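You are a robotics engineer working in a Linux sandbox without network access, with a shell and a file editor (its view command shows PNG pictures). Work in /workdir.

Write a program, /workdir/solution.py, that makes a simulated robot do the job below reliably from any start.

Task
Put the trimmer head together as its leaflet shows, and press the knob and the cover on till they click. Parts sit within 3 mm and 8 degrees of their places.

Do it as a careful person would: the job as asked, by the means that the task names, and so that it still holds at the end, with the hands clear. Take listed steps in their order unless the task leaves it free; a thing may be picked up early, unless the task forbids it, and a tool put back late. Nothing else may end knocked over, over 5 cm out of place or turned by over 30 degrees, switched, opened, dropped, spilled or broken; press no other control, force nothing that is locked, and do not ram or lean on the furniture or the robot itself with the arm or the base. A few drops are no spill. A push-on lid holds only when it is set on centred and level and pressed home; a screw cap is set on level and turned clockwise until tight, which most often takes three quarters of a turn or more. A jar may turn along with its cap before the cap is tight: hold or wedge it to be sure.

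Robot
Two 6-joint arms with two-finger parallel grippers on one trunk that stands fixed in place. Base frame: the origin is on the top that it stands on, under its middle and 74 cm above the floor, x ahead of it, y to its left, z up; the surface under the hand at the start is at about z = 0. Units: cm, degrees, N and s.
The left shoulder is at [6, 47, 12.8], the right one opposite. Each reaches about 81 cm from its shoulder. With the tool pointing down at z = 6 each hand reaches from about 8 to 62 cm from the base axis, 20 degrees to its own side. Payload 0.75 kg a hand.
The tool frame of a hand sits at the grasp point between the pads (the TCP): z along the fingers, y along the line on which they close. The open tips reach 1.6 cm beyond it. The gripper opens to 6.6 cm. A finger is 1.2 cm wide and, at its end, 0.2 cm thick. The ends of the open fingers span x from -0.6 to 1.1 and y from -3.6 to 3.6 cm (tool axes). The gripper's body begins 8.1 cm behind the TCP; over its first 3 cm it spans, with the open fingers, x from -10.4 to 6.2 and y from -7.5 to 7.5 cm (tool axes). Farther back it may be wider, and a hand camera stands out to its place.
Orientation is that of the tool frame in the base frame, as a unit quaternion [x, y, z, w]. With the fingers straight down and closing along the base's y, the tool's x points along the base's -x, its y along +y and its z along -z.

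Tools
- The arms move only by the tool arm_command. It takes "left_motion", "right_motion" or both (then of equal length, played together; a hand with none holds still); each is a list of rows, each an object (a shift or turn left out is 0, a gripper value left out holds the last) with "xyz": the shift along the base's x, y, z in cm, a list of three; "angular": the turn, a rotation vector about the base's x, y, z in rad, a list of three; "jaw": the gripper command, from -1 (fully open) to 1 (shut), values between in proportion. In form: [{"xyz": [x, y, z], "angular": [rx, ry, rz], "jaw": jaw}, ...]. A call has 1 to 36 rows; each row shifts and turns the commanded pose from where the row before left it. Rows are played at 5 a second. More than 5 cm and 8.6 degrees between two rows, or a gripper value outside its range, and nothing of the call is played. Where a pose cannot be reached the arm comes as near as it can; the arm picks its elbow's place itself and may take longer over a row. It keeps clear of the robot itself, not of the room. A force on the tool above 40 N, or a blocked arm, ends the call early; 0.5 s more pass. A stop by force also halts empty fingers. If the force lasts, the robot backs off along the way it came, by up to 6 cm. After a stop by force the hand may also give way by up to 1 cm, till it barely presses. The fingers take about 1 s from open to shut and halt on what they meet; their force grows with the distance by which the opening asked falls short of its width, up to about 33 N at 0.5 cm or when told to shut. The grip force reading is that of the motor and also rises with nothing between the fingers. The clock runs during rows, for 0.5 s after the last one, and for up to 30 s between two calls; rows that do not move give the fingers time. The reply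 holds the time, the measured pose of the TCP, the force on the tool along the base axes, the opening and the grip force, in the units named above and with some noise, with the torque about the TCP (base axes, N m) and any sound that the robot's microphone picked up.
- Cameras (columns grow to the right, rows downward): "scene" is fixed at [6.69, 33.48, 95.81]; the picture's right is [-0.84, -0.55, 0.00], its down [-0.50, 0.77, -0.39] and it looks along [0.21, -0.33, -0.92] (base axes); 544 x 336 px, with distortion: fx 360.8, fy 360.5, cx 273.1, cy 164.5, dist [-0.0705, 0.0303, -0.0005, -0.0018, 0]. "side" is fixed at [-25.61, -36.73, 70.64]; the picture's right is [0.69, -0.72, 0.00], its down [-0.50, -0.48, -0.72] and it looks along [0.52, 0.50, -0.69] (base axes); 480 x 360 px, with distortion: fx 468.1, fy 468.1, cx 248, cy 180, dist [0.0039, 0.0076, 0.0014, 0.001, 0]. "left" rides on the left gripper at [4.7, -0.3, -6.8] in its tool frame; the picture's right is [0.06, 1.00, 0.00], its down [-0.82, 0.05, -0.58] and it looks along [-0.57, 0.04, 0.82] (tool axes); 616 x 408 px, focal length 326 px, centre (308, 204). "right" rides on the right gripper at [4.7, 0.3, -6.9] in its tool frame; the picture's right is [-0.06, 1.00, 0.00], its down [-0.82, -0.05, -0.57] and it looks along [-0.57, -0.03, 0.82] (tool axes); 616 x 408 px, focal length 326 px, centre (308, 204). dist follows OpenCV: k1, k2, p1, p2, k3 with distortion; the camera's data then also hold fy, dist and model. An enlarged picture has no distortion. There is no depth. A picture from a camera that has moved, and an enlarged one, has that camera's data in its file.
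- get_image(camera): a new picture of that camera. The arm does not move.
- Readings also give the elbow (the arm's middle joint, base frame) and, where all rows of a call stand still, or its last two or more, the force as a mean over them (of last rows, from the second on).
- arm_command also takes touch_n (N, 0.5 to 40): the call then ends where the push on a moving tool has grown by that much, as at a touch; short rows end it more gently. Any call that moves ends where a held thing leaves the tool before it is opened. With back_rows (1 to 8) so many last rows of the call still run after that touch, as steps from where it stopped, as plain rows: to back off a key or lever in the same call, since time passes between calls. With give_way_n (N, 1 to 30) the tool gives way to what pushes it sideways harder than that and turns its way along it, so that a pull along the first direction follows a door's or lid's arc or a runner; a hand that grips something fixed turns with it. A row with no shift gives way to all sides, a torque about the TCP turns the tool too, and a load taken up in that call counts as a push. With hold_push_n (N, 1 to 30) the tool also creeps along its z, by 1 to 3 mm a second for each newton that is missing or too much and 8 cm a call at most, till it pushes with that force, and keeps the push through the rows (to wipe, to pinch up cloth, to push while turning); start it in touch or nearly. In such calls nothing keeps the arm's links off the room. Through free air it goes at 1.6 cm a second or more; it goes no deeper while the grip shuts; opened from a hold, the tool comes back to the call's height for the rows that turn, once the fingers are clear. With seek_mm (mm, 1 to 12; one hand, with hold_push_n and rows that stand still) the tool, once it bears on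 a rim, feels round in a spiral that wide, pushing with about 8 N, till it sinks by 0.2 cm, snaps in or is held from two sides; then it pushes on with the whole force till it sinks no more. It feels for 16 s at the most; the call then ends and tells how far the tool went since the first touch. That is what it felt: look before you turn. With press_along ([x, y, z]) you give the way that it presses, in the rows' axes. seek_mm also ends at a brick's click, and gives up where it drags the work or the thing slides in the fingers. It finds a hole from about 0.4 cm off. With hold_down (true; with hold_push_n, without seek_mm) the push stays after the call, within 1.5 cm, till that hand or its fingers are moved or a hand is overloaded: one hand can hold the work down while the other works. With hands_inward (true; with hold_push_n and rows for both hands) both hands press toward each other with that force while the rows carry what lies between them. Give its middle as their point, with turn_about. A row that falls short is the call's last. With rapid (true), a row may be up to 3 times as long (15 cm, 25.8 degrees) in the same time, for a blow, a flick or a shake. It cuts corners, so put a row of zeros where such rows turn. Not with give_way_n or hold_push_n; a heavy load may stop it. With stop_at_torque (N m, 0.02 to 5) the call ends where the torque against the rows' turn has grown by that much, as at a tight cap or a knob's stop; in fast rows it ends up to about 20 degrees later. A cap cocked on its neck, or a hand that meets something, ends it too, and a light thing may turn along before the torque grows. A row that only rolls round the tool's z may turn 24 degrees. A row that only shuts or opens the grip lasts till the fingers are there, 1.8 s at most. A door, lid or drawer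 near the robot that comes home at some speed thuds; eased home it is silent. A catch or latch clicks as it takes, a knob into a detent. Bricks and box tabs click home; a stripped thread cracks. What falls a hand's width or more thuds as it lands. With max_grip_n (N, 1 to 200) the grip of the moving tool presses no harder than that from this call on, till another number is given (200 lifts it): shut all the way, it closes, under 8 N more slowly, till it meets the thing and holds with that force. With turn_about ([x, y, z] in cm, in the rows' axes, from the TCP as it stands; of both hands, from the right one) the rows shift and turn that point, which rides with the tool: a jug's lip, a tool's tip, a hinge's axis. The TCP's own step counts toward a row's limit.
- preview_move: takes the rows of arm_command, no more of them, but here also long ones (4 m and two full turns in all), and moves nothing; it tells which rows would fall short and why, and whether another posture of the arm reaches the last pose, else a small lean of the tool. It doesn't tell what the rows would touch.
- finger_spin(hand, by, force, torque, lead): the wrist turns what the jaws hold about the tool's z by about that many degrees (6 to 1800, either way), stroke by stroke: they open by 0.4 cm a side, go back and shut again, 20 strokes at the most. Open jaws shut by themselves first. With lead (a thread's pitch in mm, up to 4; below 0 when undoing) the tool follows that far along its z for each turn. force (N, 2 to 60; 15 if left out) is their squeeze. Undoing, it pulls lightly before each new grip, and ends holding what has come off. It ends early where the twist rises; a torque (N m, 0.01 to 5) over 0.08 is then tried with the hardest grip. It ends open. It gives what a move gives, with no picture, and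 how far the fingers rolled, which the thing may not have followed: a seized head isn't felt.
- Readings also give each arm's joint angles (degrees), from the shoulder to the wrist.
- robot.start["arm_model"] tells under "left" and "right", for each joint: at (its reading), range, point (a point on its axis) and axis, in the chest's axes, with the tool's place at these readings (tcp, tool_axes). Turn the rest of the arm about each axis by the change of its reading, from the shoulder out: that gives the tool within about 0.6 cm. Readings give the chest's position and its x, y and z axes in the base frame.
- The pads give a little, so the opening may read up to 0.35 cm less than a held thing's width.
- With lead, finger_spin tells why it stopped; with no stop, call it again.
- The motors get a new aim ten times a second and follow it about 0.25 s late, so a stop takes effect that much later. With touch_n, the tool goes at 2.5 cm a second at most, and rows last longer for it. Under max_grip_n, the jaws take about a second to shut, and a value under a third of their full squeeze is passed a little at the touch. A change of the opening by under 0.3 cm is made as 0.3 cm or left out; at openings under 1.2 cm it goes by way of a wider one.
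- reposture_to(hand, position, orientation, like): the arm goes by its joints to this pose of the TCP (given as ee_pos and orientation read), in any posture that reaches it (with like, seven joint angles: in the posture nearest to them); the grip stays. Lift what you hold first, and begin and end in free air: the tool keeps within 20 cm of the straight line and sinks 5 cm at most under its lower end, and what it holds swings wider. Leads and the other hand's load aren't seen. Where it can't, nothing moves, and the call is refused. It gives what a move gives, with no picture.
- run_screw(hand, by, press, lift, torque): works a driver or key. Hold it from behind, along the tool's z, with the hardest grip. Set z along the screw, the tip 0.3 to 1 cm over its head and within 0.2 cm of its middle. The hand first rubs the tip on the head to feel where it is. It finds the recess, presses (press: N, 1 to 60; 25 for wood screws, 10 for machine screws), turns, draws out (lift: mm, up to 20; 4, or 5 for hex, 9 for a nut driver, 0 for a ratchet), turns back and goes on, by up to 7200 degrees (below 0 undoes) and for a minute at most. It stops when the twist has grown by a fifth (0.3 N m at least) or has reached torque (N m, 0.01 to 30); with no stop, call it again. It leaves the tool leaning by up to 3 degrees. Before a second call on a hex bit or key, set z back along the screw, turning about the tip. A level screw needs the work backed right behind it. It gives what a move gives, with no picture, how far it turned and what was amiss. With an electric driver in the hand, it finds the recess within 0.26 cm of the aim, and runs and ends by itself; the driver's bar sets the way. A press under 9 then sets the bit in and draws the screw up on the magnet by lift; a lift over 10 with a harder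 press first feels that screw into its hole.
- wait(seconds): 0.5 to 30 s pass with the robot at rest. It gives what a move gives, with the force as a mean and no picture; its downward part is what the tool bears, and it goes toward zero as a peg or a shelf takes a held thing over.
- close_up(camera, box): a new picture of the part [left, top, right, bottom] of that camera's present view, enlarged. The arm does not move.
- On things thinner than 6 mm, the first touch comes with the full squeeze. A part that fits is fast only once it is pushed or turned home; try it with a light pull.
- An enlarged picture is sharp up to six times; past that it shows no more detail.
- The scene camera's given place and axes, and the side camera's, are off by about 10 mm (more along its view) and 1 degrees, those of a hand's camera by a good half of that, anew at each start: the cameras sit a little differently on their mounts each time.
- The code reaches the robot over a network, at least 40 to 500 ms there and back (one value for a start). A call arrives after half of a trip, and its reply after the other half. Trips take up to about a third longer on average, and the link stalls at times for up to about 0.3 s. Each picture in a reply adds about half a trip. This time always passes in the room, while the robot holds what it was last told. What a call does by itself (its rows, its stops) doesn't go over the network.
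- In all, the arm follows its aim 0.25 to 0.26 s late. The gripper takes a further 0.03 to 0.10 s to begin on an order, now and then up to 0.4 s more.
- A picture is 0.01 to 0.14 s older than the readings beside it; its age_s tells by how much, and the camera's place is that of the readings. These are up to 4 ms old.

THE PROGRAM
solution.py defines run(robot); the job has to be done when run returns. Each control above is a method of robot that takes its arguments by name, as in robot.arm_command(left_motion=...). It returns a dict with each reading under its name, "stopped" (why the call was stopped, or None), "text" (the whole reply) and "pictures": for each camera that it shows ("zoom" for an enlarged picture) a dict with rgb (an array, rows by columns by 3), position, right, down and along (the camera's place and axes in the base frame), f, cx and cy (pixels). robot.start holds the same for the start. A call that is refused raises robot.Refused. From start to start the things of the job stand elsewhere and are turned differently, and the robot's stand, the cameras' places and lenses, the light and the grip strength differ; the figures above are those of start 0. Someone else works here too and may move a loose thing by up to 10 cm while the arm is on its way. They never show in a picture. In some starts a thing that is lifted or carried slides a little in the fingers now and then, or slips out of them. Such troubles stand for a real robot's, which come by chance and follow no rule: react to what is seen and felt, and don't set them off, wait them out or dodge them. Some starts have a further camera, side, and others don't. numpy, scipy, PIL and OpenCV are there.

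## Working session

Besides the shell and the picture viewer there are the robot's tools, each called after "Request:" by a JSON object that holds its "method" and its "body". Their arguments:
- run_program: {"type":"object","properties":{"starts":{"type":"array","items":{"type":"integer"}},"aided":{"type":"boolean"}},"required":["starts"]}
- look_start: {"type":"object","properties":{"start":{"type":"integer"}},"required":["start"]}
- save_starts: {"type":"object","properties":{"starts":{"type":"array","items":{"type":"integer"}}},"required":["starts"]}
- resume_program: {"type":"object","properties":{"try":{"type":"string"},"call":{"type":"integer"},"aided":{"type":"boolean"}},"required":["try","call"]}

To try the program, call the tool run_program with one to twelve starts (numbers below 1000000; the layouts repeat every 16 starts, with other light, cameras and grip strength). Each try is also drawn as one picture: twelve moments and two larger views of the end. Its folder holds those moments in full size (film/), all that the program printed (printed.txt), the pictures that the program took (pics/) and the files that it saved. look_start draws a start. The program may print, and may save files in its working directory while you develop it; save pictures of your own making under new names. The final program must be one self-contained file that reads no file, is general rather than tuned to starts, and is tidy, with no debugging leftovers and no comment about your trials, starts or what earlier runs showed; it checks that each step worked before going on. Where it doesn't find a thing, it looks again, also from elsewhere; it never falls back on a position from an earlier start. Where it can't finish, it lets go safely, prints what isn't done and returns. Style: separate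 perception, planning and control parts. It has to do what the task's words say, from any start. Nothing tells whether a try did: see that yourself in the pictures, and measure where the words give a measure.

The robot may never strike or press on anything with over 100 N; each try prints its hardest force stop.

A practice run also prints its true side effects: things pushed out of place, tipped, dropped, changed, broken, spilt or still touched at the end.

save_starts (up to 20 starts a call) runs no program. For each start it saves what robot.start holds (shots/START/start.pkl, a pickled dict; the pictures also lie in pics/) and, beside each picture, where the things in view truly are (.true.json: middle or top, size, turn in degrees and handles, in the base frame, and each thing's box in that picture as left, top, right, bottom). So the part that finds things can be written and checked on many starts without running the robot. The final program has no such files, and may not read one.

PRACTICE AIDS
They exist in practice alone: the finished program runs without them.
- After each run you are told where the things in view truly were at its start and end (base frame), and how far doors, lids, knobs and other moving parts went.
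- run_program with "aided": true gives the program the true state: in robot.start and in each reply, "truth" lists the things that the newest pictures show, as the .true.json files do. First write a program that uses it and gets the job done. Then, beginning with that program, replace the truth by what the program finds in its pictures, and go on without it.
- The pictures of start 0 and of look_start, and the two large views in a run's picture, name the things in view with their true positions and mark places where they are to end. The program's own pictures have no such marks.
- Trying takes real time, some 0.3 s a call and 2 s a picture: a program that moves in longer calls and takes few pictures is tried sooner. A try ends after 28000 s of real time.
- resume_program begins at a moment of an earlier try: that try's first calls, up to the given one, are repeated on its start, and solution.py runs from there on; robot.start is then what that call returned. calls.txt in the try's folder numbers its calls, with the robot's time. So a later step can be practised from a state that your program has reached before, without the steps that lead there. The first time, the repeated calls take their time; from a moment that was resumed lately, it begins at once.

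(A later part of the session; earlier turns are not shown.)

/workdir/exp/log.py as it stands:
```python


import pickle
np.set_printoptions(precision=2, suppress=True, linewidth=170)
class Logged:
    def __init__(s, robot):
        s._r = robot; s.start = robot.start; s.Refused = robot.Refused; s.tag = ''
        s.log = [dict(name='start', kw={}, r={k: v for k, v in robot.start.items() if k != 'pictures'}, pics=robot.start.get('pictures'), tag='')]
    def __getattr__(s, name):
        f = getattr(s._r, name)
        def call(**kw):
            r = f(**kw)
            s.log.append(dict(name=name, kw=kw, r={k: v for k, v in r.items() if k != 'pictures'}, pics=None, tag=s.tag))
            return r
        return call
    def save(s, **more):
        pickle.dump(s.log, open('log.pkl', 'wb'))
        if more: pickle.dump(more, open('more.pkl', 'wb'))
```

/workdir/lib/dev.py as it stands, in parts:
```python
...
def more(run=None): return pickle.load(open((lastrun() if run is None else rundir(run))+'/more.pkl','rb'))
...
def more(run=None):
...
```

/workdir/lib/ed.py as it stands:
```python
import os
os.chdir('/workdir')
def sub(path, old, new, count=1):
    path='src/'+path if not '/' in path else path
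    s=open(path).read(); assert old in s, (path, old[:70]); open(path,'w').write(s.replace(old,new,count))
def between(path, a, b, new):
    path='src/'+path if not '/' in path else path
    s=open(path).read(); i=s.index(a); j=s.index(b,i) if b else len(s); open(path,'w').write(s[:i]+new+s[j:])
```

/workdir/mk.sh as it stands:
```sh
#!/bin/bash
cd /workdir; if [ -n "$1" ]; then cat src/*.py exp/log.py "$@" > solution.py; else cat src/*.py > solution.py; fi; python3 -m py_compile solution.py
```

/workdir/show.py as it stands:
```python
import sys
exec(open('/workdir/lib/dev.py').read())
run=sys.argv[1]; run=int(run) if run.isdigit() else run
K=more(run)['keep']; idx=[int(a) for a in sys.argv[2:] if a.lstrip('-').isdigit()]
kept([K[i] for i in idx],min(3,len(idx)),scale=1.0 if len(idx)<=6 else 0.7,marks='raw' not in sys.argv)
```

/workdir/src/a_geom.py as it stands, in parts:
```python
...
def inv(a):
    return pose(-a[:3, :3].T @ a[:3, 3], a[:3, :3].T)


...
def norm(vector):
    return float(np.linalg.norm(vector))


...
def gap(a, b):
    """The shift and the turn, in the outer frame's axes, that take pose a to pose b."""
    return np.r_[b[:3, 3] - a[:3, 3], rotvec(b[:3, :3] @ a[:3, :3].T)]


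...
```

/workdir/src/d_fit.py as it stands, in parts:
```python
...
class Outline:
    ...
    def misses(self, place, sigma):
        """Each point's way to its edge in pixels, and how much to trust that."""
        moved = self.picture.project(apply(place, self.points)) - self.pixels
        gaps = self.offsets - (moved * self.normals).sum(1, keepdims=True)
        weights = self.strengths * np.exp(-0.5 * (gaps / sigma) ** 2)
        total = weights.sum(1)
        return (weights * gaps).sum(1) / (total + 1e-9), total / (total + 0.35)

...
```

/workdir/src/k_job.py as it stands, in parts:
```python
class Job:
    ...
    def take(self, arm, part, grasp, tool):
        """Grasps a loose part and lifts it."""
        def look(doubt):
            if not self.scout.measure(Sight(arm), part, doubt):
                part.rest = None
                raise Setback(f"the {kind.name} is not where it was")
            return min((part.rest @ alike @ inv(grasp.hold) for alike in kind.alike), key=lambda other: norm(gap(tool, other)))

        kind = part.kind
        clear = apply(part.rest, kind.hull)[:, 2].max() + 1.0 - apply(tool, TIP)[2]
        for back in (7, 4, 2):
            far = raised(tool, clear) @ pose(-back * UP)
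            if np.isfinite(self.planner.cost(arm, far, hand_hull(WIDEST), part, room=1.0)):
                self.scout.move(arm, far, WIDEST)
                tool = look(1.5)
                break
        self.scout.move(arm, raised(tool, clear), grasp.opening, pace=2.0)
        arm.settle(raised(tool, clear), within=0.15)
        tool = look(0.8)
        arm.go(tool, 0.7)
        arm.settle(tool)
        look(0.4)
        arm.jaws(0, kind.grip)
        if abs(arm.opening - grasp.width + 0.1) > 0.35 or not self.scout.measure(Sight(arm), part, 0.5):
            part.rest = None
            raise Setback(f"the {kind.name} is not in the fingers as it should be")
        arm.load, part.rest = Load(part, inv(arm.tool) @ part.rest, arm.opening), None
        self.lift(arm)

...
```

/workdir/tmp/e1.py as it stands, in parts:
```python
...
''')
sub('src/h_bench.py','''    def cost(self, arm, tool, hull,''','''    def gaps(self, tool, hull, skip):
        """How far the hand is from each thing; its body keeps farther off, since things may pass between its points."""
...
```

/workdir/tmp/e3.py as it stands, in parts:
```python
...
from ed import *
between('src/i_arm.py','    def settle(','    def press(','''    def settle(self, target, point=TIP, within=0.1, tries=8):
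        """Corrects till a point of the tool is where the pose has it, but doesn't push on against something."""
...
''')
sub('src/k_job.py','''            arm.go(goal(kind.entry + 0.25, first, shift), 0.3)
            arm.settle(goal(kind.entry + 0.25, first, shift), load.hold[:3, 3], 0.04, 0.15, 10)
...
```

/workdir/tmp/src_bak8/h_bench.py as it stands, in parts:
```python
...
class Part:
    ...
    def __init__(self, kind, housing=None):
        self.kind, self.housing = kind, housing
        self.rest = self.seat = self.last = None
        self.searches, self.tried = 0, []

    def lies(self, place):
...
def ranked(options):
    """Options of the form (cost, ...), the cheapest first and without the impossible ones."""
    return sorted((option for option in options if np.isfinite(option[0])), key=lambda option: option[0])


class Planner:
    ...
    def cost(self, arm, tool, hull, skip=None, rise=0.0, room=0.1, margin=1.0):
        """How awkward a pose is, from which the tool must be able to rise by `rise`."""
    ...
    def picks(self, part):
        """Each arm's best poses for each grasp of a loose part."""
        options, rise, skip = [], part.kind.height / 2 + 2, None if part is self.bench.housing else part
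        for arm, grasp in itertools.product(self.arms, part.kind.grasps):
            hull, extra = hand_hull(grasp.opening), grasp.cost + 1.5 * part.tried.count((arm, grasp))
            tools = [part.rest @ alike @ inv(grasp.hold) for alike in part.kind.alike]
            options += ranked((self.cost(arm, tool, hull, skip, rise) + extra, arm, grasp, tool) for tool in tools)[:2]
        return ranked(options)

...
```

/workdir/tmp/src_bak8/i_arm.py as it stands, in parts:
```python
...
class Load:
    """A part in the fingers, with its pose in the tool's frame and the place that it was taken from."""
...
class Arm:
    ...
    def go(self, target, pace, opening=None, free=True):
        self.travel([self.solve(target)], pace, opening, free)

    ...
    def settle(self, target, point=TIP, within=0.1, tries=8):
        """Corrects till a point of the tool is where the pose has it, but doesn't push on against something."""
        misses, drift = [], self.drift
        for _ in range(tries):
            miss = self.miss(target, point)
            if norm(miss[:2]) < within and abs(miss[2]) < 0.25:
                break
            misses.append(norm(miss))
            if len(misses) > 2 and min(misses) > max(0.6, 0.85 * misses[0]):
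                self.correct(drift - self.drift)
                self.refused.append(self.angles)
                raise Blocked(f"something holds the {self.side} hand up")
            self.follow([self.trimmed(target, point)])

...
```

```bash
cd /workdir && python3 - <<'EOF'
import sys; sys.path.insert(0,'lib')
from ed import *
sub('src/i_arm.py','min(misses) > max(0.6, 0.85 * misses[0])','min(misses) > max(0.35, 0.85 * misses[0])')
sub('src/h_bench.py','''        self.searches, self.tried = 0, []
''','''        self.searches, self.tried, self.balked = 0, [], []
''')
sub('src/h_bench.py','''        """Each arm's best poses for each grasp of a loose part."""
        options, rise''','''        """Each arm's best poses for each grasp of a loose part; those like one that has failed cost more."""
        def balks(tool):
            return sum(abs(tool[:3, 1] @ other[:3, 1]) > 0.85 and norm(gap(tool, other)[:3]) < 2.5 for other in part.balked)

        options, rise''')
sub('src/h_bench.py','''            options += ranked((self.cost(arm, tool, hull, skip, rise) + extra, arm, grasp, tool) for tool in tools)[:2]
''','''            options += ranked((self.cost(arm, tool, hull, skip, rise) + extra + 5 * balks(tool), arm, grasp, tool)
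                              for tool in tools)[:2]
''')
sub('src/k_job.py','''        tool = look(0.8)
        arm.go(tool, 0.7)
''','''        tool = look(0.8)
        part.balked.append(tool)
        arm.go(tool, 0.7)
''')
sub('src/k_job.py','''        arm.load, part.rest = Load(part, inv(arm.tool) @ part.rest, arm.opening), None
''','''        arm.load, part.rest, part.balked = Load(part, inv(arm.tool) @ part.rest, arm.opening), None, []
''')
EOF
grep -n "def gap" -A6 src/a_geom.py; grep -h "SETBACK" -B8 runs/039_start18/notes.txt runs/039_start5/notes.txt | cut -c1-170
```

```text
104:def gap(a, b):
105-    """The shift and the turn, in the outer frame's axes, that take pose a to pose b."""
106-    return np.r_[b[:3, 3] - a[:3, 3], rotvec(b[:3, :3] @ a[:3, :3].T)]
107-
108-
109-def adjoint(a):
110-    """Carries a twist from a pose's own frame to the outer one."""
[176]   find#81 r cover REST 0.84 n543 at [37.22 -4.29 -0.02] yaw -63.5 d [ 0.22 -0.04 -0.02] [  0.   -0.  -63.5]
[176] TAKE left eyelet   cpu 54
[177]     r 19r tip [ 27.69 -47.01  26.5 ] w6.6 [3.9, 0.7, 3.3]  
[178]     l 17r tip [17.13 12.53  9.77] w6.6 [-2.1, 6.7, -1.8]  
[180]   find#82 l eyelet TRAC 0.76 n150 at [17.22 12.5  -0.02] yaw 17.6 d [-0.03 -0.01 -0.02] [ 0.  -0.  -0.1]
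[181]     l 7r tip [17.08 12.33  2.86] w2.99 [-0.5, -0.3, 2.7]  
[182]     l 3r tip [17.21 12.35  2.77] w2.99 [0.3, -4.3, 0.4]  
[184]   find#83 l eyelet TRAC 0.05 n276 at [17.99 12.15  0.  ] yaw 17.7 d [ 0.78 -0.34  0.  ] [-0.  -0.   0.1]
[184] SETBACK the eyelet is not where it was
--
[107] SCAN left cpu 44
[108]   find#95 l eyelet REST 0.78 n170 at [20.98 29.5  -0.01] yaw 68.2 d [-0.02 -0.   -0.01] [ 0.  -0.  68.2]
[108]   find#96 l hub REST 0.25 n360 at [21.1  30.21 -0.  ] yaw -0.0 d [ 0.1   0.71 -0.  ] [ 0. -0. -0.]
[108]   find#97 l spring REST 0.32 n438 at [20.9  29.49  0.  ] yaw -125.0 d [-0.1  -0.01  0.  ] [   0.    0. -125.]
[108] TAKE left eyelet   cpu 45
[109]     l 30r tip [21.02 29.32  2.76] w4.0 [-0.9, 2.8, 0.8]  
[110]     l 3r tip [21.   29.41  2.82] w4.0 [0.4, -0.8, -0.8]  
[112]   find#98 l eyelet TRAC 0.08 n215 at [21.64 30.92 -0.  ] yaw 67.7 d [ 0.66  1.42 -0.  ] [ 0.   0.  -0.5]
[112] SETBACK the eyelet is not where it was
--
[237]     l 7r tip [ 7.85 33.72  2.66] w3.1 [2.1, -3.8, 0.6]  
[238]     l 3r tip [ 7.83 33.91  2.87] w3.1 [-0.3, -0.3, -5.1]  
[240]   find#195 l eyelet TRAC 0.81 n168 at [ 7.72 33.9  -0.04] yaw 17.9 d [-0.05  0.05 -0.04] [ 0.  -0.  -0.3]
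[241]     l 6r tip [ 7.83 33.88  0.79] w3.1 [1.5, -2.0, 1.6]  
[242]     l 3r tip [ 7.75 33.88  0.79] w3.1 [0.8, -0.6, -1.5]  
[244]   find#196 l eyelet TRAC 0.79 n227 at [ 7.71 33.88 -0.04] yaw 17.9 d [-0.01 -0.02 -0.04] [ 0. -0. -0.]
[245]     l 6r tip [ 7.73 33.86  0.82] w0.87 [1.0, -1.2, 0.4]  
[247]   find#197 l eyelet TRAC 0.34 n162 at [ 7.56 33.85  0.01] yaw 20.6 d [-0.15 -0.04  0.01] [ 0.  -0.   2.7]
[247] SETBACK the eyelet is not in the fingers as it should be
```

```bash
cd /workdir && python3 show.py 039_start5 195 196 197 && awk '/^\[247\] SETBACK/{f=1} f' runs/039_start5/notes.txt | head -50 | cut -c1-170
```

```text
[247] SETBACK the eyelet is not in the fingers as it should be
[247] RECOVER cpu 93
[248]     l 6r tip [ 7.73 33.85  0.82] w2.26 [0.6, -0.7, -2.0]  
[249]     l 7r tip [ 7.68 33.84  3.78] w2.26 [-0.4, 1.5, -5.5]  
[250]     r 6r tip [ 27.52 -46.99  26.38] w6.6 [1.3, -0.4, 0.5]  
[251]     l 27r tip [11.01 31.91 23.54] w6.6 [0.7, 2.4, -5.0]  
[252] SCAN left cpu 93
[253]   find#198 l eyelet REST 0.79 n167 at [ 7.76 33.9  -0.02] yaw 35.8 d [ 0.01 -0.1  -0.02] [ 0.   0.  35.8]
[253]   find#199 l hub REST 0.22 n365 at [ 8.37 34.24 -0.01] yaw 0.0 d [ 0.62  0.24 -0.01] [ 0. -0.  0.]
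[253]   find#200 l spring REST 0.28 n443 at [ 7.77 33.93 -0.  ] yaw -160.6 d [ 0.02 -0.07 -0.  ] [   0.     0.1 -160.6]
[253] OVERVIEW cpu 95
[255]     l 25r tip [27.68 47.06 26.33] w6.6 [-3.1, -1.7, -2.8]  
[257] TAKE left eyelet   cpu 97
[258]     l 15r tip [ 9.87 31.01  8.92] w6.6 [0.4, 0.6, 1.0]  
[260]   find#201 l eyelet TRAC 0.82 n194 at [ 7.76 33.96 -0.06] yaw 35.4 d [-0.    0.06 -0.06] [ 0.1 -0.1 -0.4]
[261]     l 7r tip [ 7.79 33.82  2.79] w3.01 [2.1, -2.8, 2.3]  
[263]   find#202 l eyelet TRAC 0.80 n234 at [ 7.75 33.96 -0.06] yaw 35.5 d [-0.01  0.   -0.06] [ 0.1 -0.1  0.1]
[264]     l 6r tip [ 7.72 33.9   0.88] w3.01 [0.4, -2.9, 3.5]  
[266]   find#203 l eyelet TRAC 0.81 n291 at [ 7.74 33.94 -0.07] yaw 35.5 d [-0.02 -0.02 -0.07] [ 0.1 -0.1  0. ]
[267]     l 6r tip [ 7.71 34.01  0.85] w0.87 [-1.6, -2.9, 1.4]  
[269]   find#204 l eyelet TRAC 0.78 n191 at [ 7.79 33.99 -0.04] yaw 34.8 d [ 0.05  0.05 -0.04] [ 0.   0.  -0.6]
[270]     l 5r tip [ 7.72 33.93  2.35] w0.87 [-0.9, 2.1, -2.7]  part [ 7.8  33.92  1.49] t0.1 y35.1 
[270] PUT left  cpu 100
[271]     l 16r tip [20.85 21.11  2.32] w0.87 [-1.0, 2.4, 1.0]  part [20.91 21.06  1.47] t0.2 y0.2 
[273]   find#205 l eyelet HELD 0.73 n175 at [20.91 20.98  1.37] yaw -0.1 d [ 0.01 -0.18 -0.13] [-4.5 -1.1 -0.4]
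[273]   find#206 l eyelet HELD 0.69 n152 at [20.92 21.06  1.34] yaw 0.1 d [ 0.02 -0.1  -0.16] [-1.8 -1.2 -0.1]
[274]     l 6r tip [20.97 21.09  1.47] w0.87 [-4.2, 6.7, 1.5]  part [21.03 20.96  0.46] t0.1 y0.0 
[275]     l 7r tip [20.93 21.12  0.92] w0.87 [0.1, -1.7, 6.3]  part [20.98 20.98 -0.1 ] t0.2 y0.0 
[275] LET_GO left cpu 100
[276]     l 6r tip [20.93 21.11  0.91] w2.29 [0.2, -0.5, -0.4]  
[277]     l 6r tip [20.96 21.06  2.89] w2.29 [-0.5, 0.9, -3.9]  
[278]     l 13r tip [19.56 24.95 23.54] w6.57 [-1.6, -1.0, -4.2]  
[279] SCAN left cpu 100
[280]   find#207 l eyelet REST 0.79 n169 at [20.96 21.13 -0.02] yaw 180.0 d [-0.04 -0.12 -0.02] [ -0.1   0.  180. ]
[280]   find#208 l hub REST 0.21 n364 at [20.37 21.28 -0.  ] yaw 0.0 d [-0.63  0.03 -0.  ] [ 0. -0.  0.]
[280]   find#209 l spring REST 0.29 n457 at [20.94 21.24 -0.01] yaw -87.4 d [-0.06 -0.01 -0.01] [ -0.    0.  -87.4]
[280] TAKE left eyelet   cpu 102
[281]     l 8r tip [20.96 21.03  9.92] w6.57 [1.2, -0.8, 3.0]  
[283]   find#210 l eyelet TRAC 0.79 n196 at [20.98 21.13 -0.07] yaw -179.6 d [ 0.03 -0.01 -0.07] [-0.  -0.2  0.5]
[284]     l 7r tip [21.01 21.12  2.87] w2.98 [-0.4, -2.4, 3.1]  
[286]   find#211 l eyelet TRAC 0.80 n280 at [20.98 21.06 -0.14] yaw -179.5 d [-0.01 -0.07 -0.14] [ 0.  -0.2  0. ]
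[287]     l 7r tip [20.98 21.11  0.59] w2.98 [0.3, -1.5, 2.9]  
[289]   find#212 l eyelet TRAC 0.80 n362 at [20.99 21.08 -0.1 ] yaw -179.8 d [ 0.02  0.03 -0.1 ] [ 0.1 -0.1 -0.2]
[290]     l 6r tip [20.92 21.23  0.52] w0.87 [0.6, -1.6, 2.3]  
[292]   find#213 l eyelet TRAC 0.81 n279 at [20.96 21.07 -0.1 ] yaw -179.6 d [-0.04 -0.01 -0.1 ] [ 0.1 -0.1  0.2]
[293]     l 5r tip [20.84 21.29  1.95] w0.87 [-2.8, -0.2, -3.4]  part [20.87 21.14  1.43] t0.2 y-179.7 
[293] FIT left  cpu 104
[293] PEER left  cpu 104
[294]     l 22r tip [25.21 -6.18  6.88] w0.87 [-5.4, 15.8, -2.1]  part [25.36 -6.15  6.36] t0.1 y-88.8 
[296]   find#214 l eyelet HELD 0.80 n248 at [25.5  -6.24  6.29] yaw -88.9 d [ 0.14 -0.12 -0.04] [-0.1  0.4 -0.1]
```

View /workdir/tmp/m.png

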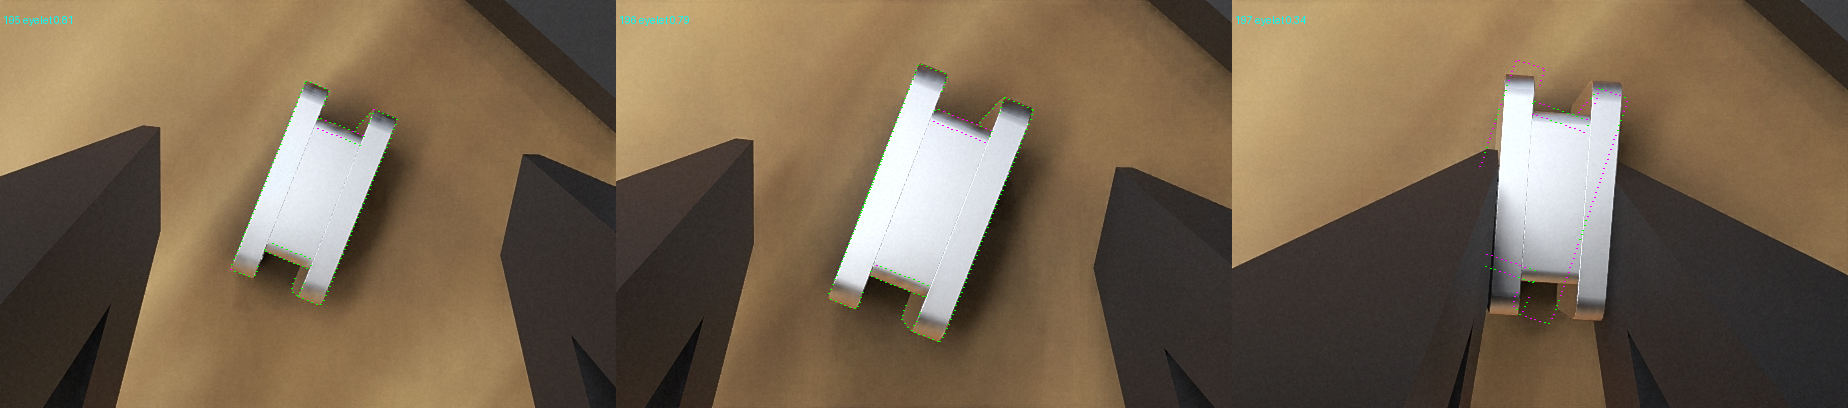

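```bash
cd /workdir && ./mk.sh exp/dbg.py
```

```text
(no output)
```

Request:
{"method": "run_program", "body": {"starts": [208,212,214,215,217,222,213,223,211,209,210,221]}}

```text
start 208: the program ran to its end; ended at 838 s after 420 calls; force stops 0; side effects: none; picture: runs/040_start208/film.png
truly, at the start (base frame, cm): trimmer head housing middle [32.8, -1.7, 1.9], turned -78.0 degrees; line eyelet middle [39.1, 20.3, 0.9], turned 9.0 degrees; line eyelet middle [16.6, 15.1, 0.9], turned -136.0 degrees; drive hub middle [23.3, 3.3, 1.1], turned 161.0 degrees; bump spring middle [29.5, 9.1, 1.3], turned 8.0 degrees; wound spool middle [21.3, 29.7, 2.2], turned -94.0 degrees; bump knob middle [43.9, -10.6, 1.4], turned -23.0 degrees; spool cover middle [15.0, -13.4, 1.3], turned -38.0 degrees; trimmer head leaflet middle [61.4, -5.8, 13.3], turned -98.0 degrees
truly, at the end (base frame, cm): trimmer head housing middle [32.7, -2.0, 1.9], turned -79.0 degrees; line eyelet middle [31.8, 2.8, 2.9], turned 101.0 degrees; line eyelet middle [33.7, -6.7, 2.9], turned 101.0 degrees; drive hub middle [32.7, -2.0, 1.5], turned 161.0 degrees; bump spring middle [32.7, -2.0, 3.1], turned 0.0 degrees; wound spool middle [32.7, -2.0, 3.1], turned -98.0 degrees; bump knob middle [32.7, -2.0, 5.0], turned -11.0 degrees; spool cover middle [32.7, -2.0, 4.3], turned -78.0 degrees
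The trimmer head is together.
calls 421 clock 693.5 cpu 143 MB 324 zeros [-0.5 -0.  -0.5  0.6  2.5  1.4] [ 0.5 -0.1  0.2 -0.1 -0.8 -1.7]

start 212: the program ran to its end; ended at 697 s after 401 calls; force stops 0; side effects: none; picture: runs/040_start212/film.png
truly, at the start (base frame, cm): trimmer head housing middle [28.9, -2.7, 1.9], turned 167.0 degrees; line eyelet middle [38.9, 3.0, 0.9], turned 13.0 degrees; line eyelet middle [16.6, 0.7, 0.9], turned 161.0 degrees; drive hub middle [38.4, -2.6, 1.1], turned 50.0 degrees; bump spring middle [31.7, 19.2, 1.3], turned 47.0 degrees; wound spool middle [21.9, 33.1, 2.2], turned -98.0 degrees; bump knob middle [18.4, -18.6, 1.4], turned -133.0 degrees; spool cover middle [53.3, -20.0, 1.3], turned 67.0 degrees; trimmer head leaflet middle [65.7, 12.3, 13.3], turned -79.0 degrees
truly, at the end (base frame, cm): trimmer head housing middle [28.6, -2.5, 1.9], turned 163.0 degrees; line eyelet middle [24.0, -1.1, 2.9], turned -17.0 degrees; line eyelet middle [33.2, -3.9, 2.9], turned 163.0 degrees; drive hub middle [28.6, -2.5, 1.5], turned 43.0 degrees; bump spring middle [28.5, -2.5, 3.1], turned 43.0 degrees; wound spool middle [28.5, -2.5, 3.1], turned -116.0 degrees; bump knob middle [28.5, -2.5, 5.0], turned -157.0 degrees; spool cover middle [28.6, -2.5, 4.3], turned 163.0 degrees
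The trimmer head is together.
calls 402 clock 563.5 cpu 149 MB 241 zeros [ 0.1 -0.  -0.1 -0.3 -0.5 -2.1] [-1.3 -0.4  0.5  4.4 -1.2 -1.9]

start 214: the program ran to its end; ended at 813 s after 489 calls; force stops 0; side effects: none; picture: runs/040_start214/film.png
truly, at the start (base frame, cm): trimmer head housing middle [32.0, 12.8, 1.9], turned 171.0 degrees; line eyelet middle [23.3, -0.7, 0.9], turned 109.0 degrees; line eyelet middle [15.4, 10.4, 0.9], turned -45.0 degrees; drive hub middle [10.6, -1.7, 1.1], turned 42.0 degrees; bump spring middle [10.0, 6.4, 1.3], turned 0.0 degrees; wound spool middle [23.3, 27.8, 2.2], turned 116.0 degrees; bump knob middle [30.0, 1.2, 1.4], turned -69.0 degrees; spool cover middle [27.0, -24.5, 1.6], turned -111.0 degrees; trimmer head leaflet middle [54.8, -5.5, 13.3], turned -94.0 degrees
truly, at the end (base frame, cm): trimmer head housing middle [31.5, 13.4, 1.9], turned 170.0 degrees; line eyelet middle [26.8, 14.2, 2.9], turned 170.0 degrees; line eyelet middle [36.3, 12.5, 2.9], turned -11.0 degrees; wound spool middle [31.6, 13.4, 3.1], turned 100.0 degrees; bump knob middle [31.6, 13.4, 5.0], turned -46.0 degrees; spool cover middle [31.5, 13.4, 4.3], turned -10.0 degrees
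Taking a step up again: the knob is not where it was
The trimmer head is together.
calls 490 clock 813.2 cpu 181 MB 352 zeros [ 0.9 -0.2 -0.3 -0.8 -1.1 -3.5] [-1.  -0.3 -0.3  1.7  2.1 -0.8]

start 215: the program ran to its end; ended at 854 s after 417 calls; force stops 0; side effects: none; picture: runs/040_start215/film.png
truly, at the start (base frame, cm): trimmer head housing middle [36.6, 23.9, 1.9], turned -48.0 degrees; line eyelet middle [16.7, 9.5, 0.9], turned 106.0 degrees; line eyelet middle [22.5, 22.8, 0.9], turned 59.0 degrees; drive hub middle [44.1, 5.7, 1.1], turned -92.0 degrees; bump spring middle [33.9, 11.1, 1.3], turned 137.0 degrees; wound spool middle [22.0, 39.9, 2.2], turned -73.0 degrees; bump knob middle [32.4, 2.3, 1.4], turned 74.0 degrees; spool cover middle [28.9, -22.4, 1.4], turned -78.0 degrees; trimmer head leaflet middle [59.2, -7.7, 13.3], turned -83.0 degrees
truly, at the end (base frame, cm): trimmer head housing middle [36.3, 23.8, 1.9], turned -49.0 degrees; line eyelet middle [33.1, 27.5, 2.9], turned -50.0 degrees; line eyelet middle [39.4, 20.1, 2.9], turned 131.0 degrees; wound spool middle [36.3, 23.8, 3.1], turned -76.0 degrees; bump knob middle [36.3, 23.8, 5.0], turned 85.0 degrees; spool cover middle [36.3, 23.8, 4.3], turned -50.0 degrees
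The trimmer head is together.
calls 418 clock 854.1 cpu 141 MB 325 zeros [-0.4 -0.1 -0.2 -0.6  0.6 -4.1] [-0.9 -0.  -0.7  4.3 -0.5 -0.4]

start 217: the program ran to its end; ended at 967 s after 524 calls; force stops 0; side effects: none; picture: runs/040_start217/film.png
truly, at the start (base frame, cm): trimmer head housing middle [17.0, -6.2, 1.9], turned 37.0 degrees; line eyelet middle [24.6, 22.7, 0.9], turned 103.0 degrees; line eyelet middle [12.5, -17.2, 0.9], turned 162.0 degrees; drive hub middle [22.9, 4.6, 1.1], turned -99.0 degrees; bump spring middle [27.6, -21.3, 1.3], turned -51.0 degrees; wound spool middle [8.4, 17.8, 2.2], turned 153.0 degrees; bump knob middle [20.1, -18.1, 1.4], turned -174.0 degrees; spool cover middle [3.2, -29.9, 1.3], turned -131.0 degrees; trimmer line spool middle [59.4, 34.0, 58.2], turned -86.0 degrees
truly, at the end (base frame, cm): trimmer head housing middle [17.1, -5.8, 1.9], turned 35.0 degrees; line eyelet middle [13.2, -8.6, 2.9], turned -145.0 degrees; line eyelet middle [21.2, -3.1, 2.9], turned 35.0 degrees; wound spool middle [17.2, -5.8, 3.1], turned 151.0 degrees; bump knob middle [17.2, -5.8, 5.0], turned -153.0 degrees; spool cover middle [17.1, -5.8, 4.3], turned -144.0 degrees; trimmer line spool middle [59.4, 34.0, 58.2], turned -86.0 degrees
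Taking a step up again: the eyelet is not where it was
The trimmer head is together.
calls 525 clock 791.8 cpu 190 MB 383 zeros [-0.3  0.  -0.1 -0.2  2.6 -0.3] [ 1.   0.1 -0.3 -2.3  1.1  1.4]

start 222: the program ran to its end; ended at 733 s after 416 calls; force stops 0; side effects: none; picture: runs/040_start222/film.png
truly, at the start (base frame, cm): trimmer head housing middle [32.8, -1.2, 1.9], turned 166.0 degrees; line eyelet middle [17.3, -8.9, 0.9], turned 27.0 degrees; line eyelet middle [40.7, 38.5, 0.9], turned -2.0 degrees; drive hub middle [17.9, 7.7, 1.1], turned -75.0 degrees; bump spring middle [30.8, 36.2, 1.3], turned -19.0 degrees; wound spool middle [37.1, 26.2, 2.2], turned 147.0 degrees; bump knob middle [29.4, 11.1, 1.4], turned 12.0 degrees; spool cover middle [26.9, -25.0, 1.5], turned -10.0 degrees
truly, at the end (base frame, cm): trimmer head housing middle [32.2, -1.4, 1.9], turned 165.0 degrees; line eyelet middle [36.9, -2.7, 2.9], turned -14.0 degrees; line eyelet middle [27.5, -0.2, 2.9], turned -15.0 degrees; drive hub middle [32.2, -1.4, 1.5], turned -14.0 degrees; bump spring middle [32.2, -1.4, 3.1], turned -59.0 degrees; wound spool middle [32.2, -1.5, 3.1], turned 117.0 degrees; bump knob middle [32.2, -1.5, 5.0], turned 11.0 degrees; spool cover middle [32.2, -1.4, 4.3], turned 166.0 degrees
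Taking a step up again: the cover is not in the fingers as it should be
The trimmer head is together.
calls 417 clock 644.1 cpu 143 MB 243 zeros [-0.4 -0.2 -0.5  1.6 -0.3  2.8] [ 0.9  0.1  0.  -2.3 -1.7  1.6]

start 213: the program ran to its end; ended at 1902 s after 1001 calls; force stops 0; side effects: none; picture: runs/040_start213/film.png
truly, at the start (base frame, cm): trimmer head housing middle [24.9, -1.3, 1.9], turned -89.0 degrees; line eyelet middle [7.3, 33.9, 0.9], turned -162.0 degrees; line eyelet middle [20.6, 29.6, 0.9], turned 68.0 degrees; drive hub middle [14.8, 12.7, 1.1], turned -58.0 degrees; bump spring middle [22.6, 10.1, 1.3], turned -134.0 degrees; wound spool middle [31.2, 19.5, 2.2], turned -58.0 degrees; bump knob middle [8.6, -3.6, 1.4], turned -91.0 degrees; spool cover middle [28.1, -16.3, 1.3], turned 67.0 degrees; trimmer head leaflet middle [52.6, 9.1, 13.3], turned -95.0 degrees
truly, at the end (base frame, cm): trimmer head housing middle [24.9, -1.3, 1.9], turned -89.0 degrees; line eyelet middle [-2.0, 31.1, 0.9], turned -154.0 degrees; line eyelet middle [20.6, 29.6, 0.9], turned 68.0 degrees; drive hub middle [14.8, 12.7, 1.1], turned -58.0 degrees; bump spring middle [22.6, 10.1, 1.3], turned -134.0 degrees; wound spool middle [31.2, 19.5, 2.2], turned -58.0 degrees; bump knob middle [8.6, -3.6, 1.4], turned -91.0 degrees; spool cover middle [28.1, -16.3, 1.3], turned 67.0 degrees
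elet
Taking a step up again: there is no way to take the eyelet
Taking a step up again: there is no way to take the eyelet
Taking a step up again: there is no way to take the eyelet
Taking a step up again: there is no way to take the eyelet
Taking a step up again: there is no way to take the eyelet
Taking a step up again: there is no way to take the eyelet
Taking a step up again: there is no way to take the eyelet
Taking a step up again: there is no way to take the eyelet
Taking a step up again: there is no way to take the eyelet
Taking a step up again: there is no way to take the eyelet
Taking a step up again: there is no way to take the eyelet
Taking a step up again: there is no way to take the eyelet
Taking a step up again: there is no way to take the eyelet
Taking a step up again: there is no way to take the eyelet
Taking a step up again: there is no way to take the eyelet
703, in seek
    for sight in self.sweep(parts, distances):
                 ~~~~~~~~~~^^^^^^^^^^^^^^^^^^
  File "solution.py", line 1577, in sweep
    sight = self.look_at(point, distances, arms, slant=15 * DEG)
  File "solution.py", line 1543, in look_at
    self.move(arm, tool, WIDEST)
    ~~~~~~~~~^^^^^^^^^^^^^^^^^^^
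  File "solution.py", line 1530, in move
    self.park(other)
    ~~~~~~~~~^^^^^^^
  File "solution.py", line 1525, in park
    arm.travel(self.planner.way(arm, goal, arm.hull()))
    ~~~~~~~~~~^^^^^^^^^^^^^^^^^^^^^^^^^^^^^^^^^^^^^^^^^
  File "solution.py", line 1453, in travel
    self.follow([angles for a, b in legs for angles in self.between(a, b, pace, easing=True)], opening, free)
    ~~~~~~~~~~~^^^^^^^^^^^^^^^^^^^^^^^^^^^^^^^^^^^^^^^^^^^^^^^^^^^^^^^^^^^^^^^^^^^^^^^^^^^^^^^^^^^^^^^^^^^^^^
  File "solution.py", line 2018, in _fo
    before, bias = a.angles, 0; _follow(a, path, opening, free)
                                ~~~~~~~^^^^^^^^^^^^^^^^^^^^^^^^
  File "solution.py", line 1443, in follow
    self.play(aims + [aims[-1] + self.FLICK, aims[-1]], opening)
    ~~~~~~~~~^^^^^^^^^^^^^^^^^^^^^^^^^^^^^^^^^^^^^^^^^^^^^^^^^^^
  File "solution.py", line 1998, in g
    r = f(self, *a, **k); show(self, r, *a, **k); return r
                          ~~~~^^^^^^^^^^^^^^^^^^
  File "solution.py", line 2011, in _play
    if len(LOG.log) > LIMIT: raise RuntimeError('call limit')
                             ^^^^^^^^^^^^^^^^^^^^^^^^^^^^^^^^
RuntimeError: call limit

calls 1002 clock 1902.4 cpu 628 MB 361 zeros [-0.4  0.1 -0.4  1.5 -0.7 -1. ] [-0.3 -0.4  0.1  1.1 -1.2 -2.7]

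start 223: the program ran to its end; ended at 1139 s after 610 calls; force stops 0; side effects: none; picture: runs/040_start223/film.png
truly, at the start (base frame, cm): trimmer head housing middle [16.7, -9.3, 1.9], turned 174.0 degrees; line eyelet middle [34.2, -4.2, 0.9], turned 166.0 degrees; line eyelet middle [31.2, -10.5, 0.9], turned -176.0 degrees; drive hub middle [11.3, 21.3, 1.1], turned 9.0 degrees; bump spring middle [24.3, 24.9, 1.3], turned -109.0 degrees; wound spool middle [24.3, 14.0, 2.2], turned 24.0 degrees; bump knob middle [5.1, 11.6, 1.4], turned 139.0 degrees; spool cover middle [6.1, -28.8, 1.3], turned -95.0 degrees; trimmer head leaflet middle [53.1, 9.3, 13.3], turned -76.0 degrees
truly, at the end (base frame, cm): trimmer head housing middle [30.8, -14.8, 1.9], turned -176.0 degrees; line eyelet middle [25.9, -15.2, 2.9], turned -176.0 degrees; line eyelet middle [35.6, -14.5, 2.9], turned -176.0 degrees; wound spool middle [30.7, -14.9, 3.1], turned 2.0 degrees; bump knob middle [30.7, -14.9, 5.0], turned 131.0 degrees; spool cover middle [30.8, -14.8, 4.3], turned 4.0 degrees
The trimmer head is together.
calls 611 clock 1005.5 cpu 191 MB 331 zeros [ 0.4 -0.3  0.3 -1.4 -2.7  2.7] [-1.  -0.4  0.4  3.2 -3.   3.2]

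start 211: the program ran to its end; ended at 690 s after 401 calls; force stops 0; side effects: none; picture: runs/040_start211/film.png
truly, at the start (base frame, cm): trimmer head housing middle [40.8, -4.6, 1.9], turned 178.0 degrees; line eyelet middle [22.6, -9.1, 0.9], turned 179.0 degrees; line eyelet middle [35.5, 4.9, 0.9], turned -107.0 degrees; drive hub middle [42.9, 27.3, 1.1], turned 147.0 degrees; bump spring middle [49.2, 6.8, 1.3], turned 96.0 degrees; wound spool middle [27.1, 17.8, 2.2], turned 86.0 degrees; bump knob middle [41.6, -42.2, 1.4], turned 139.0 degrees; spool cover middle [37.7, -19.3, 1.3], turned -138.0 degrees; trimmer head leaflet middle [62.8, -5.2, 13.3], turned -93.0 degrees
truly, at the end (base frame, cm): trimmer head housing middle [40.3, -4.3, 1.9], turned 174.0 degrees; line eyelet middle [45.1, -4.8, 2.9], turned 174.0 degrees; line eyelet middle [35.4, -3.8, 2.9], turned 173.0 degrees; drive hub middle [40.2, -4.3, 1.5], turned 114.0 degrees; wound spool middle [40.3, -4.3, 3.1], turned 80.0 degrees; bump knob middle [40.3, -4.3, 5.0], turned -166.0 degrees; spool cover middle [40.3, -4.3, 4.3], turned 174.0 degrees
The trimmer head is together.
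calls 402 clock 557.8 cpu 128 MB 226 zeros [-0.5  0.   0.5  0.6 -0.3  2.3] [-0.3 -0.2  0.3  1.7 -1.1  1.3]

start 209: the program ran to its end; ended at 799 s after 439 calls; force stops 0; side effects: none; picture: runs/040_start209/film.png
truly, at the start (base frame, cm): trimmer head housing middle [42.6, -3.3, 1.9], turned -144.0 degrees; line eyelet middle [47.8, 16.3, 0.9], turned 1.0 degrees; line eyelet middle [44.0, 12.2, 0.9], turned 146.0 degrees; drive hub middle [26.5, 26.7, 1.1], turned -114.0 degrees; bump spring middle [26.5, 12.5, 1.3], turned -118.0 degrees; wound spool middle [14.9, 8.1, 2.2], turned -93.0 degrees; bump knob middle [18.8, -10.4, 1.4], turned 20.0 degrees; spool cover middle [43.9, -19.7, 1.3], turned -31.0 degrees; trimmer head leaflet middle [64.9, 3.4, 13.3], turned -86.0 degrees
truly, at the end (base frame, cm): trimmer head housing middle [41.6, -3.1, 1.9], turned -145.0 degrees; line eyelet middle [37.6, -5.8, 2.9], turned -145.0 degrees; line eyelet middle [45.6, -0.3, 2.9], turned -145.0 degrees; drive hub middle [41.7, -3.1, 1.5], turned 155.0 degrees; bump spring middle [41.6, -3.1, 3.1], turned -119.0 degrees; wound spool middle [41.7, -3.1, 3.1], turned -43.0 degrees; bump knob middle [41.7, -3.1, 5.0], turned -5.0 degrees; spool cover middle [41.6, -3.1, 4.3], turned 35.0 degrees
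The trimmer head is together.
calls 440 clock 632.9 cpu 147 MB 352 zeros [-0.9 -0.1  0.2  3.1 -0.1 -1.2] [-0.5 -0.2  0.1  2.   0.1  0.5]

start 210: the program ran to its end; ended at 673 s after 408 calls; force stops 0; side effects: none; picture: runs/040_start210/film.png
truly, at the start (base frame, cm): trimmer head housing middle [27.5, 14.1, 1.9], turned 107.0 degrees; line eyelet middle [37.1, 15.0, 0.9], turned 150.0 degrees; line eyelet middle [17.0, 12.4, 0.9], turned 18.0 degrees; drive hub middle [9.1, 10.2, 1.1], turned 144.0 degrees; bump spring middle [39.4, 19.0, 1.3], turned 98.0 degrees; wound spool middle [24.4, 32.1, 2.2], turned -166.0 degrees; bump knob middle [11.5, -4.1, 1.4], turned 6.0 degrees; spool cover middle [36.9, -4.5, 1.3], turned 116.0 degrees; trimmer head leaflet middle [59.5, 15.7, 13.3], turned -96.0 degrees
truly, at the end (base frame, cm): trimmer head housing middle [27.5, 14.5, 1.9], turned 107.0 degrees; line eyelet middle [26.1, 19.2, 2.9], turned 106.0 degrees; line eyelet middle [28.9, 9.9, 2.9], turned 107.0 degrees; wound spool middle [27.5, 14.5, 3.1], turned -180.0 degrees; bump knob middle [27.5, 14.5, 5.0], turned 8.0 degrees; spool cover middle [27.5, 14.5, 4.3], turned 106.0 degrees
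The trimmer head is together.
calls 409 clock 672.9 cpu 130 MB 322 zeros [ 0.1 -0.   0.2 -1.  -0.6 -0.8] [-0.3  0.2  0.   0.9 -1.2  1.6]

start 221: the program ran to its end; ended at 579 s after 365 calls; force stops 0; side effects: none; picture: runs/040_start221/film.png
truly, at the start (base frame, cm): trimmer head housing middle [37.6, 20.0, 1.9], turned -102.0 degrees; line eyelet middle [33.4, 10.8, 0.9], turned 20.0 degrees; line eyelet middle [36.1, 31.2, 0.9], turned -166.0 degrees; drive hub middle [15.4, 6.7, 1.1], turned -111.0 degrees; bump spring middle [38.8, 4.3, 1.3], turned -152.0 degrees; wound spool middle [23.9, 34.2, 2.2], turned -144.0 degrees; bump knob middle [25.4, 23.5, 1.4], turned 90.0 degrees; spool cover middle [35.7, -7.6, 1.4], turned 91.0 degrees; trimmer head leaflet middle [63.0, 24.4, 13.3], turned -74.0 degrees
truly, at the end (base frame, cm): trimmer head housing middle [37.5, 20.2, 1.9], turned -101.0 degrees; line eyelet middle [36.6, 15.4, 2.9], turned 79.0 degrees; line eyelet middle [38.4, 25.0, 2.9], turned -101.0 degrees; drive hub middle [37.4, 20.2, 1.5], turned -101.0 degrees; bump spring middle [37.5, 20.1, 3.1], turned -133.0 degrees; wound spool middle [37.5, 20.2, 3.1], turned -156.0 degrees; bump knob middle [37.5, 20.2, 5.0], turned 94.0 degrees; spool cover middle [37.5, 20.2, 4.3], turned 79.0 degrees
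The trimmer head is together.
calls 366 clock 578.7 cpu 116 MB 228 zeros [-0.3 -0.2 -0.2  2.9 -1.3 -0.7] [ 0.7 -0.   0.2 -4.8  0.7 -2.3]
```

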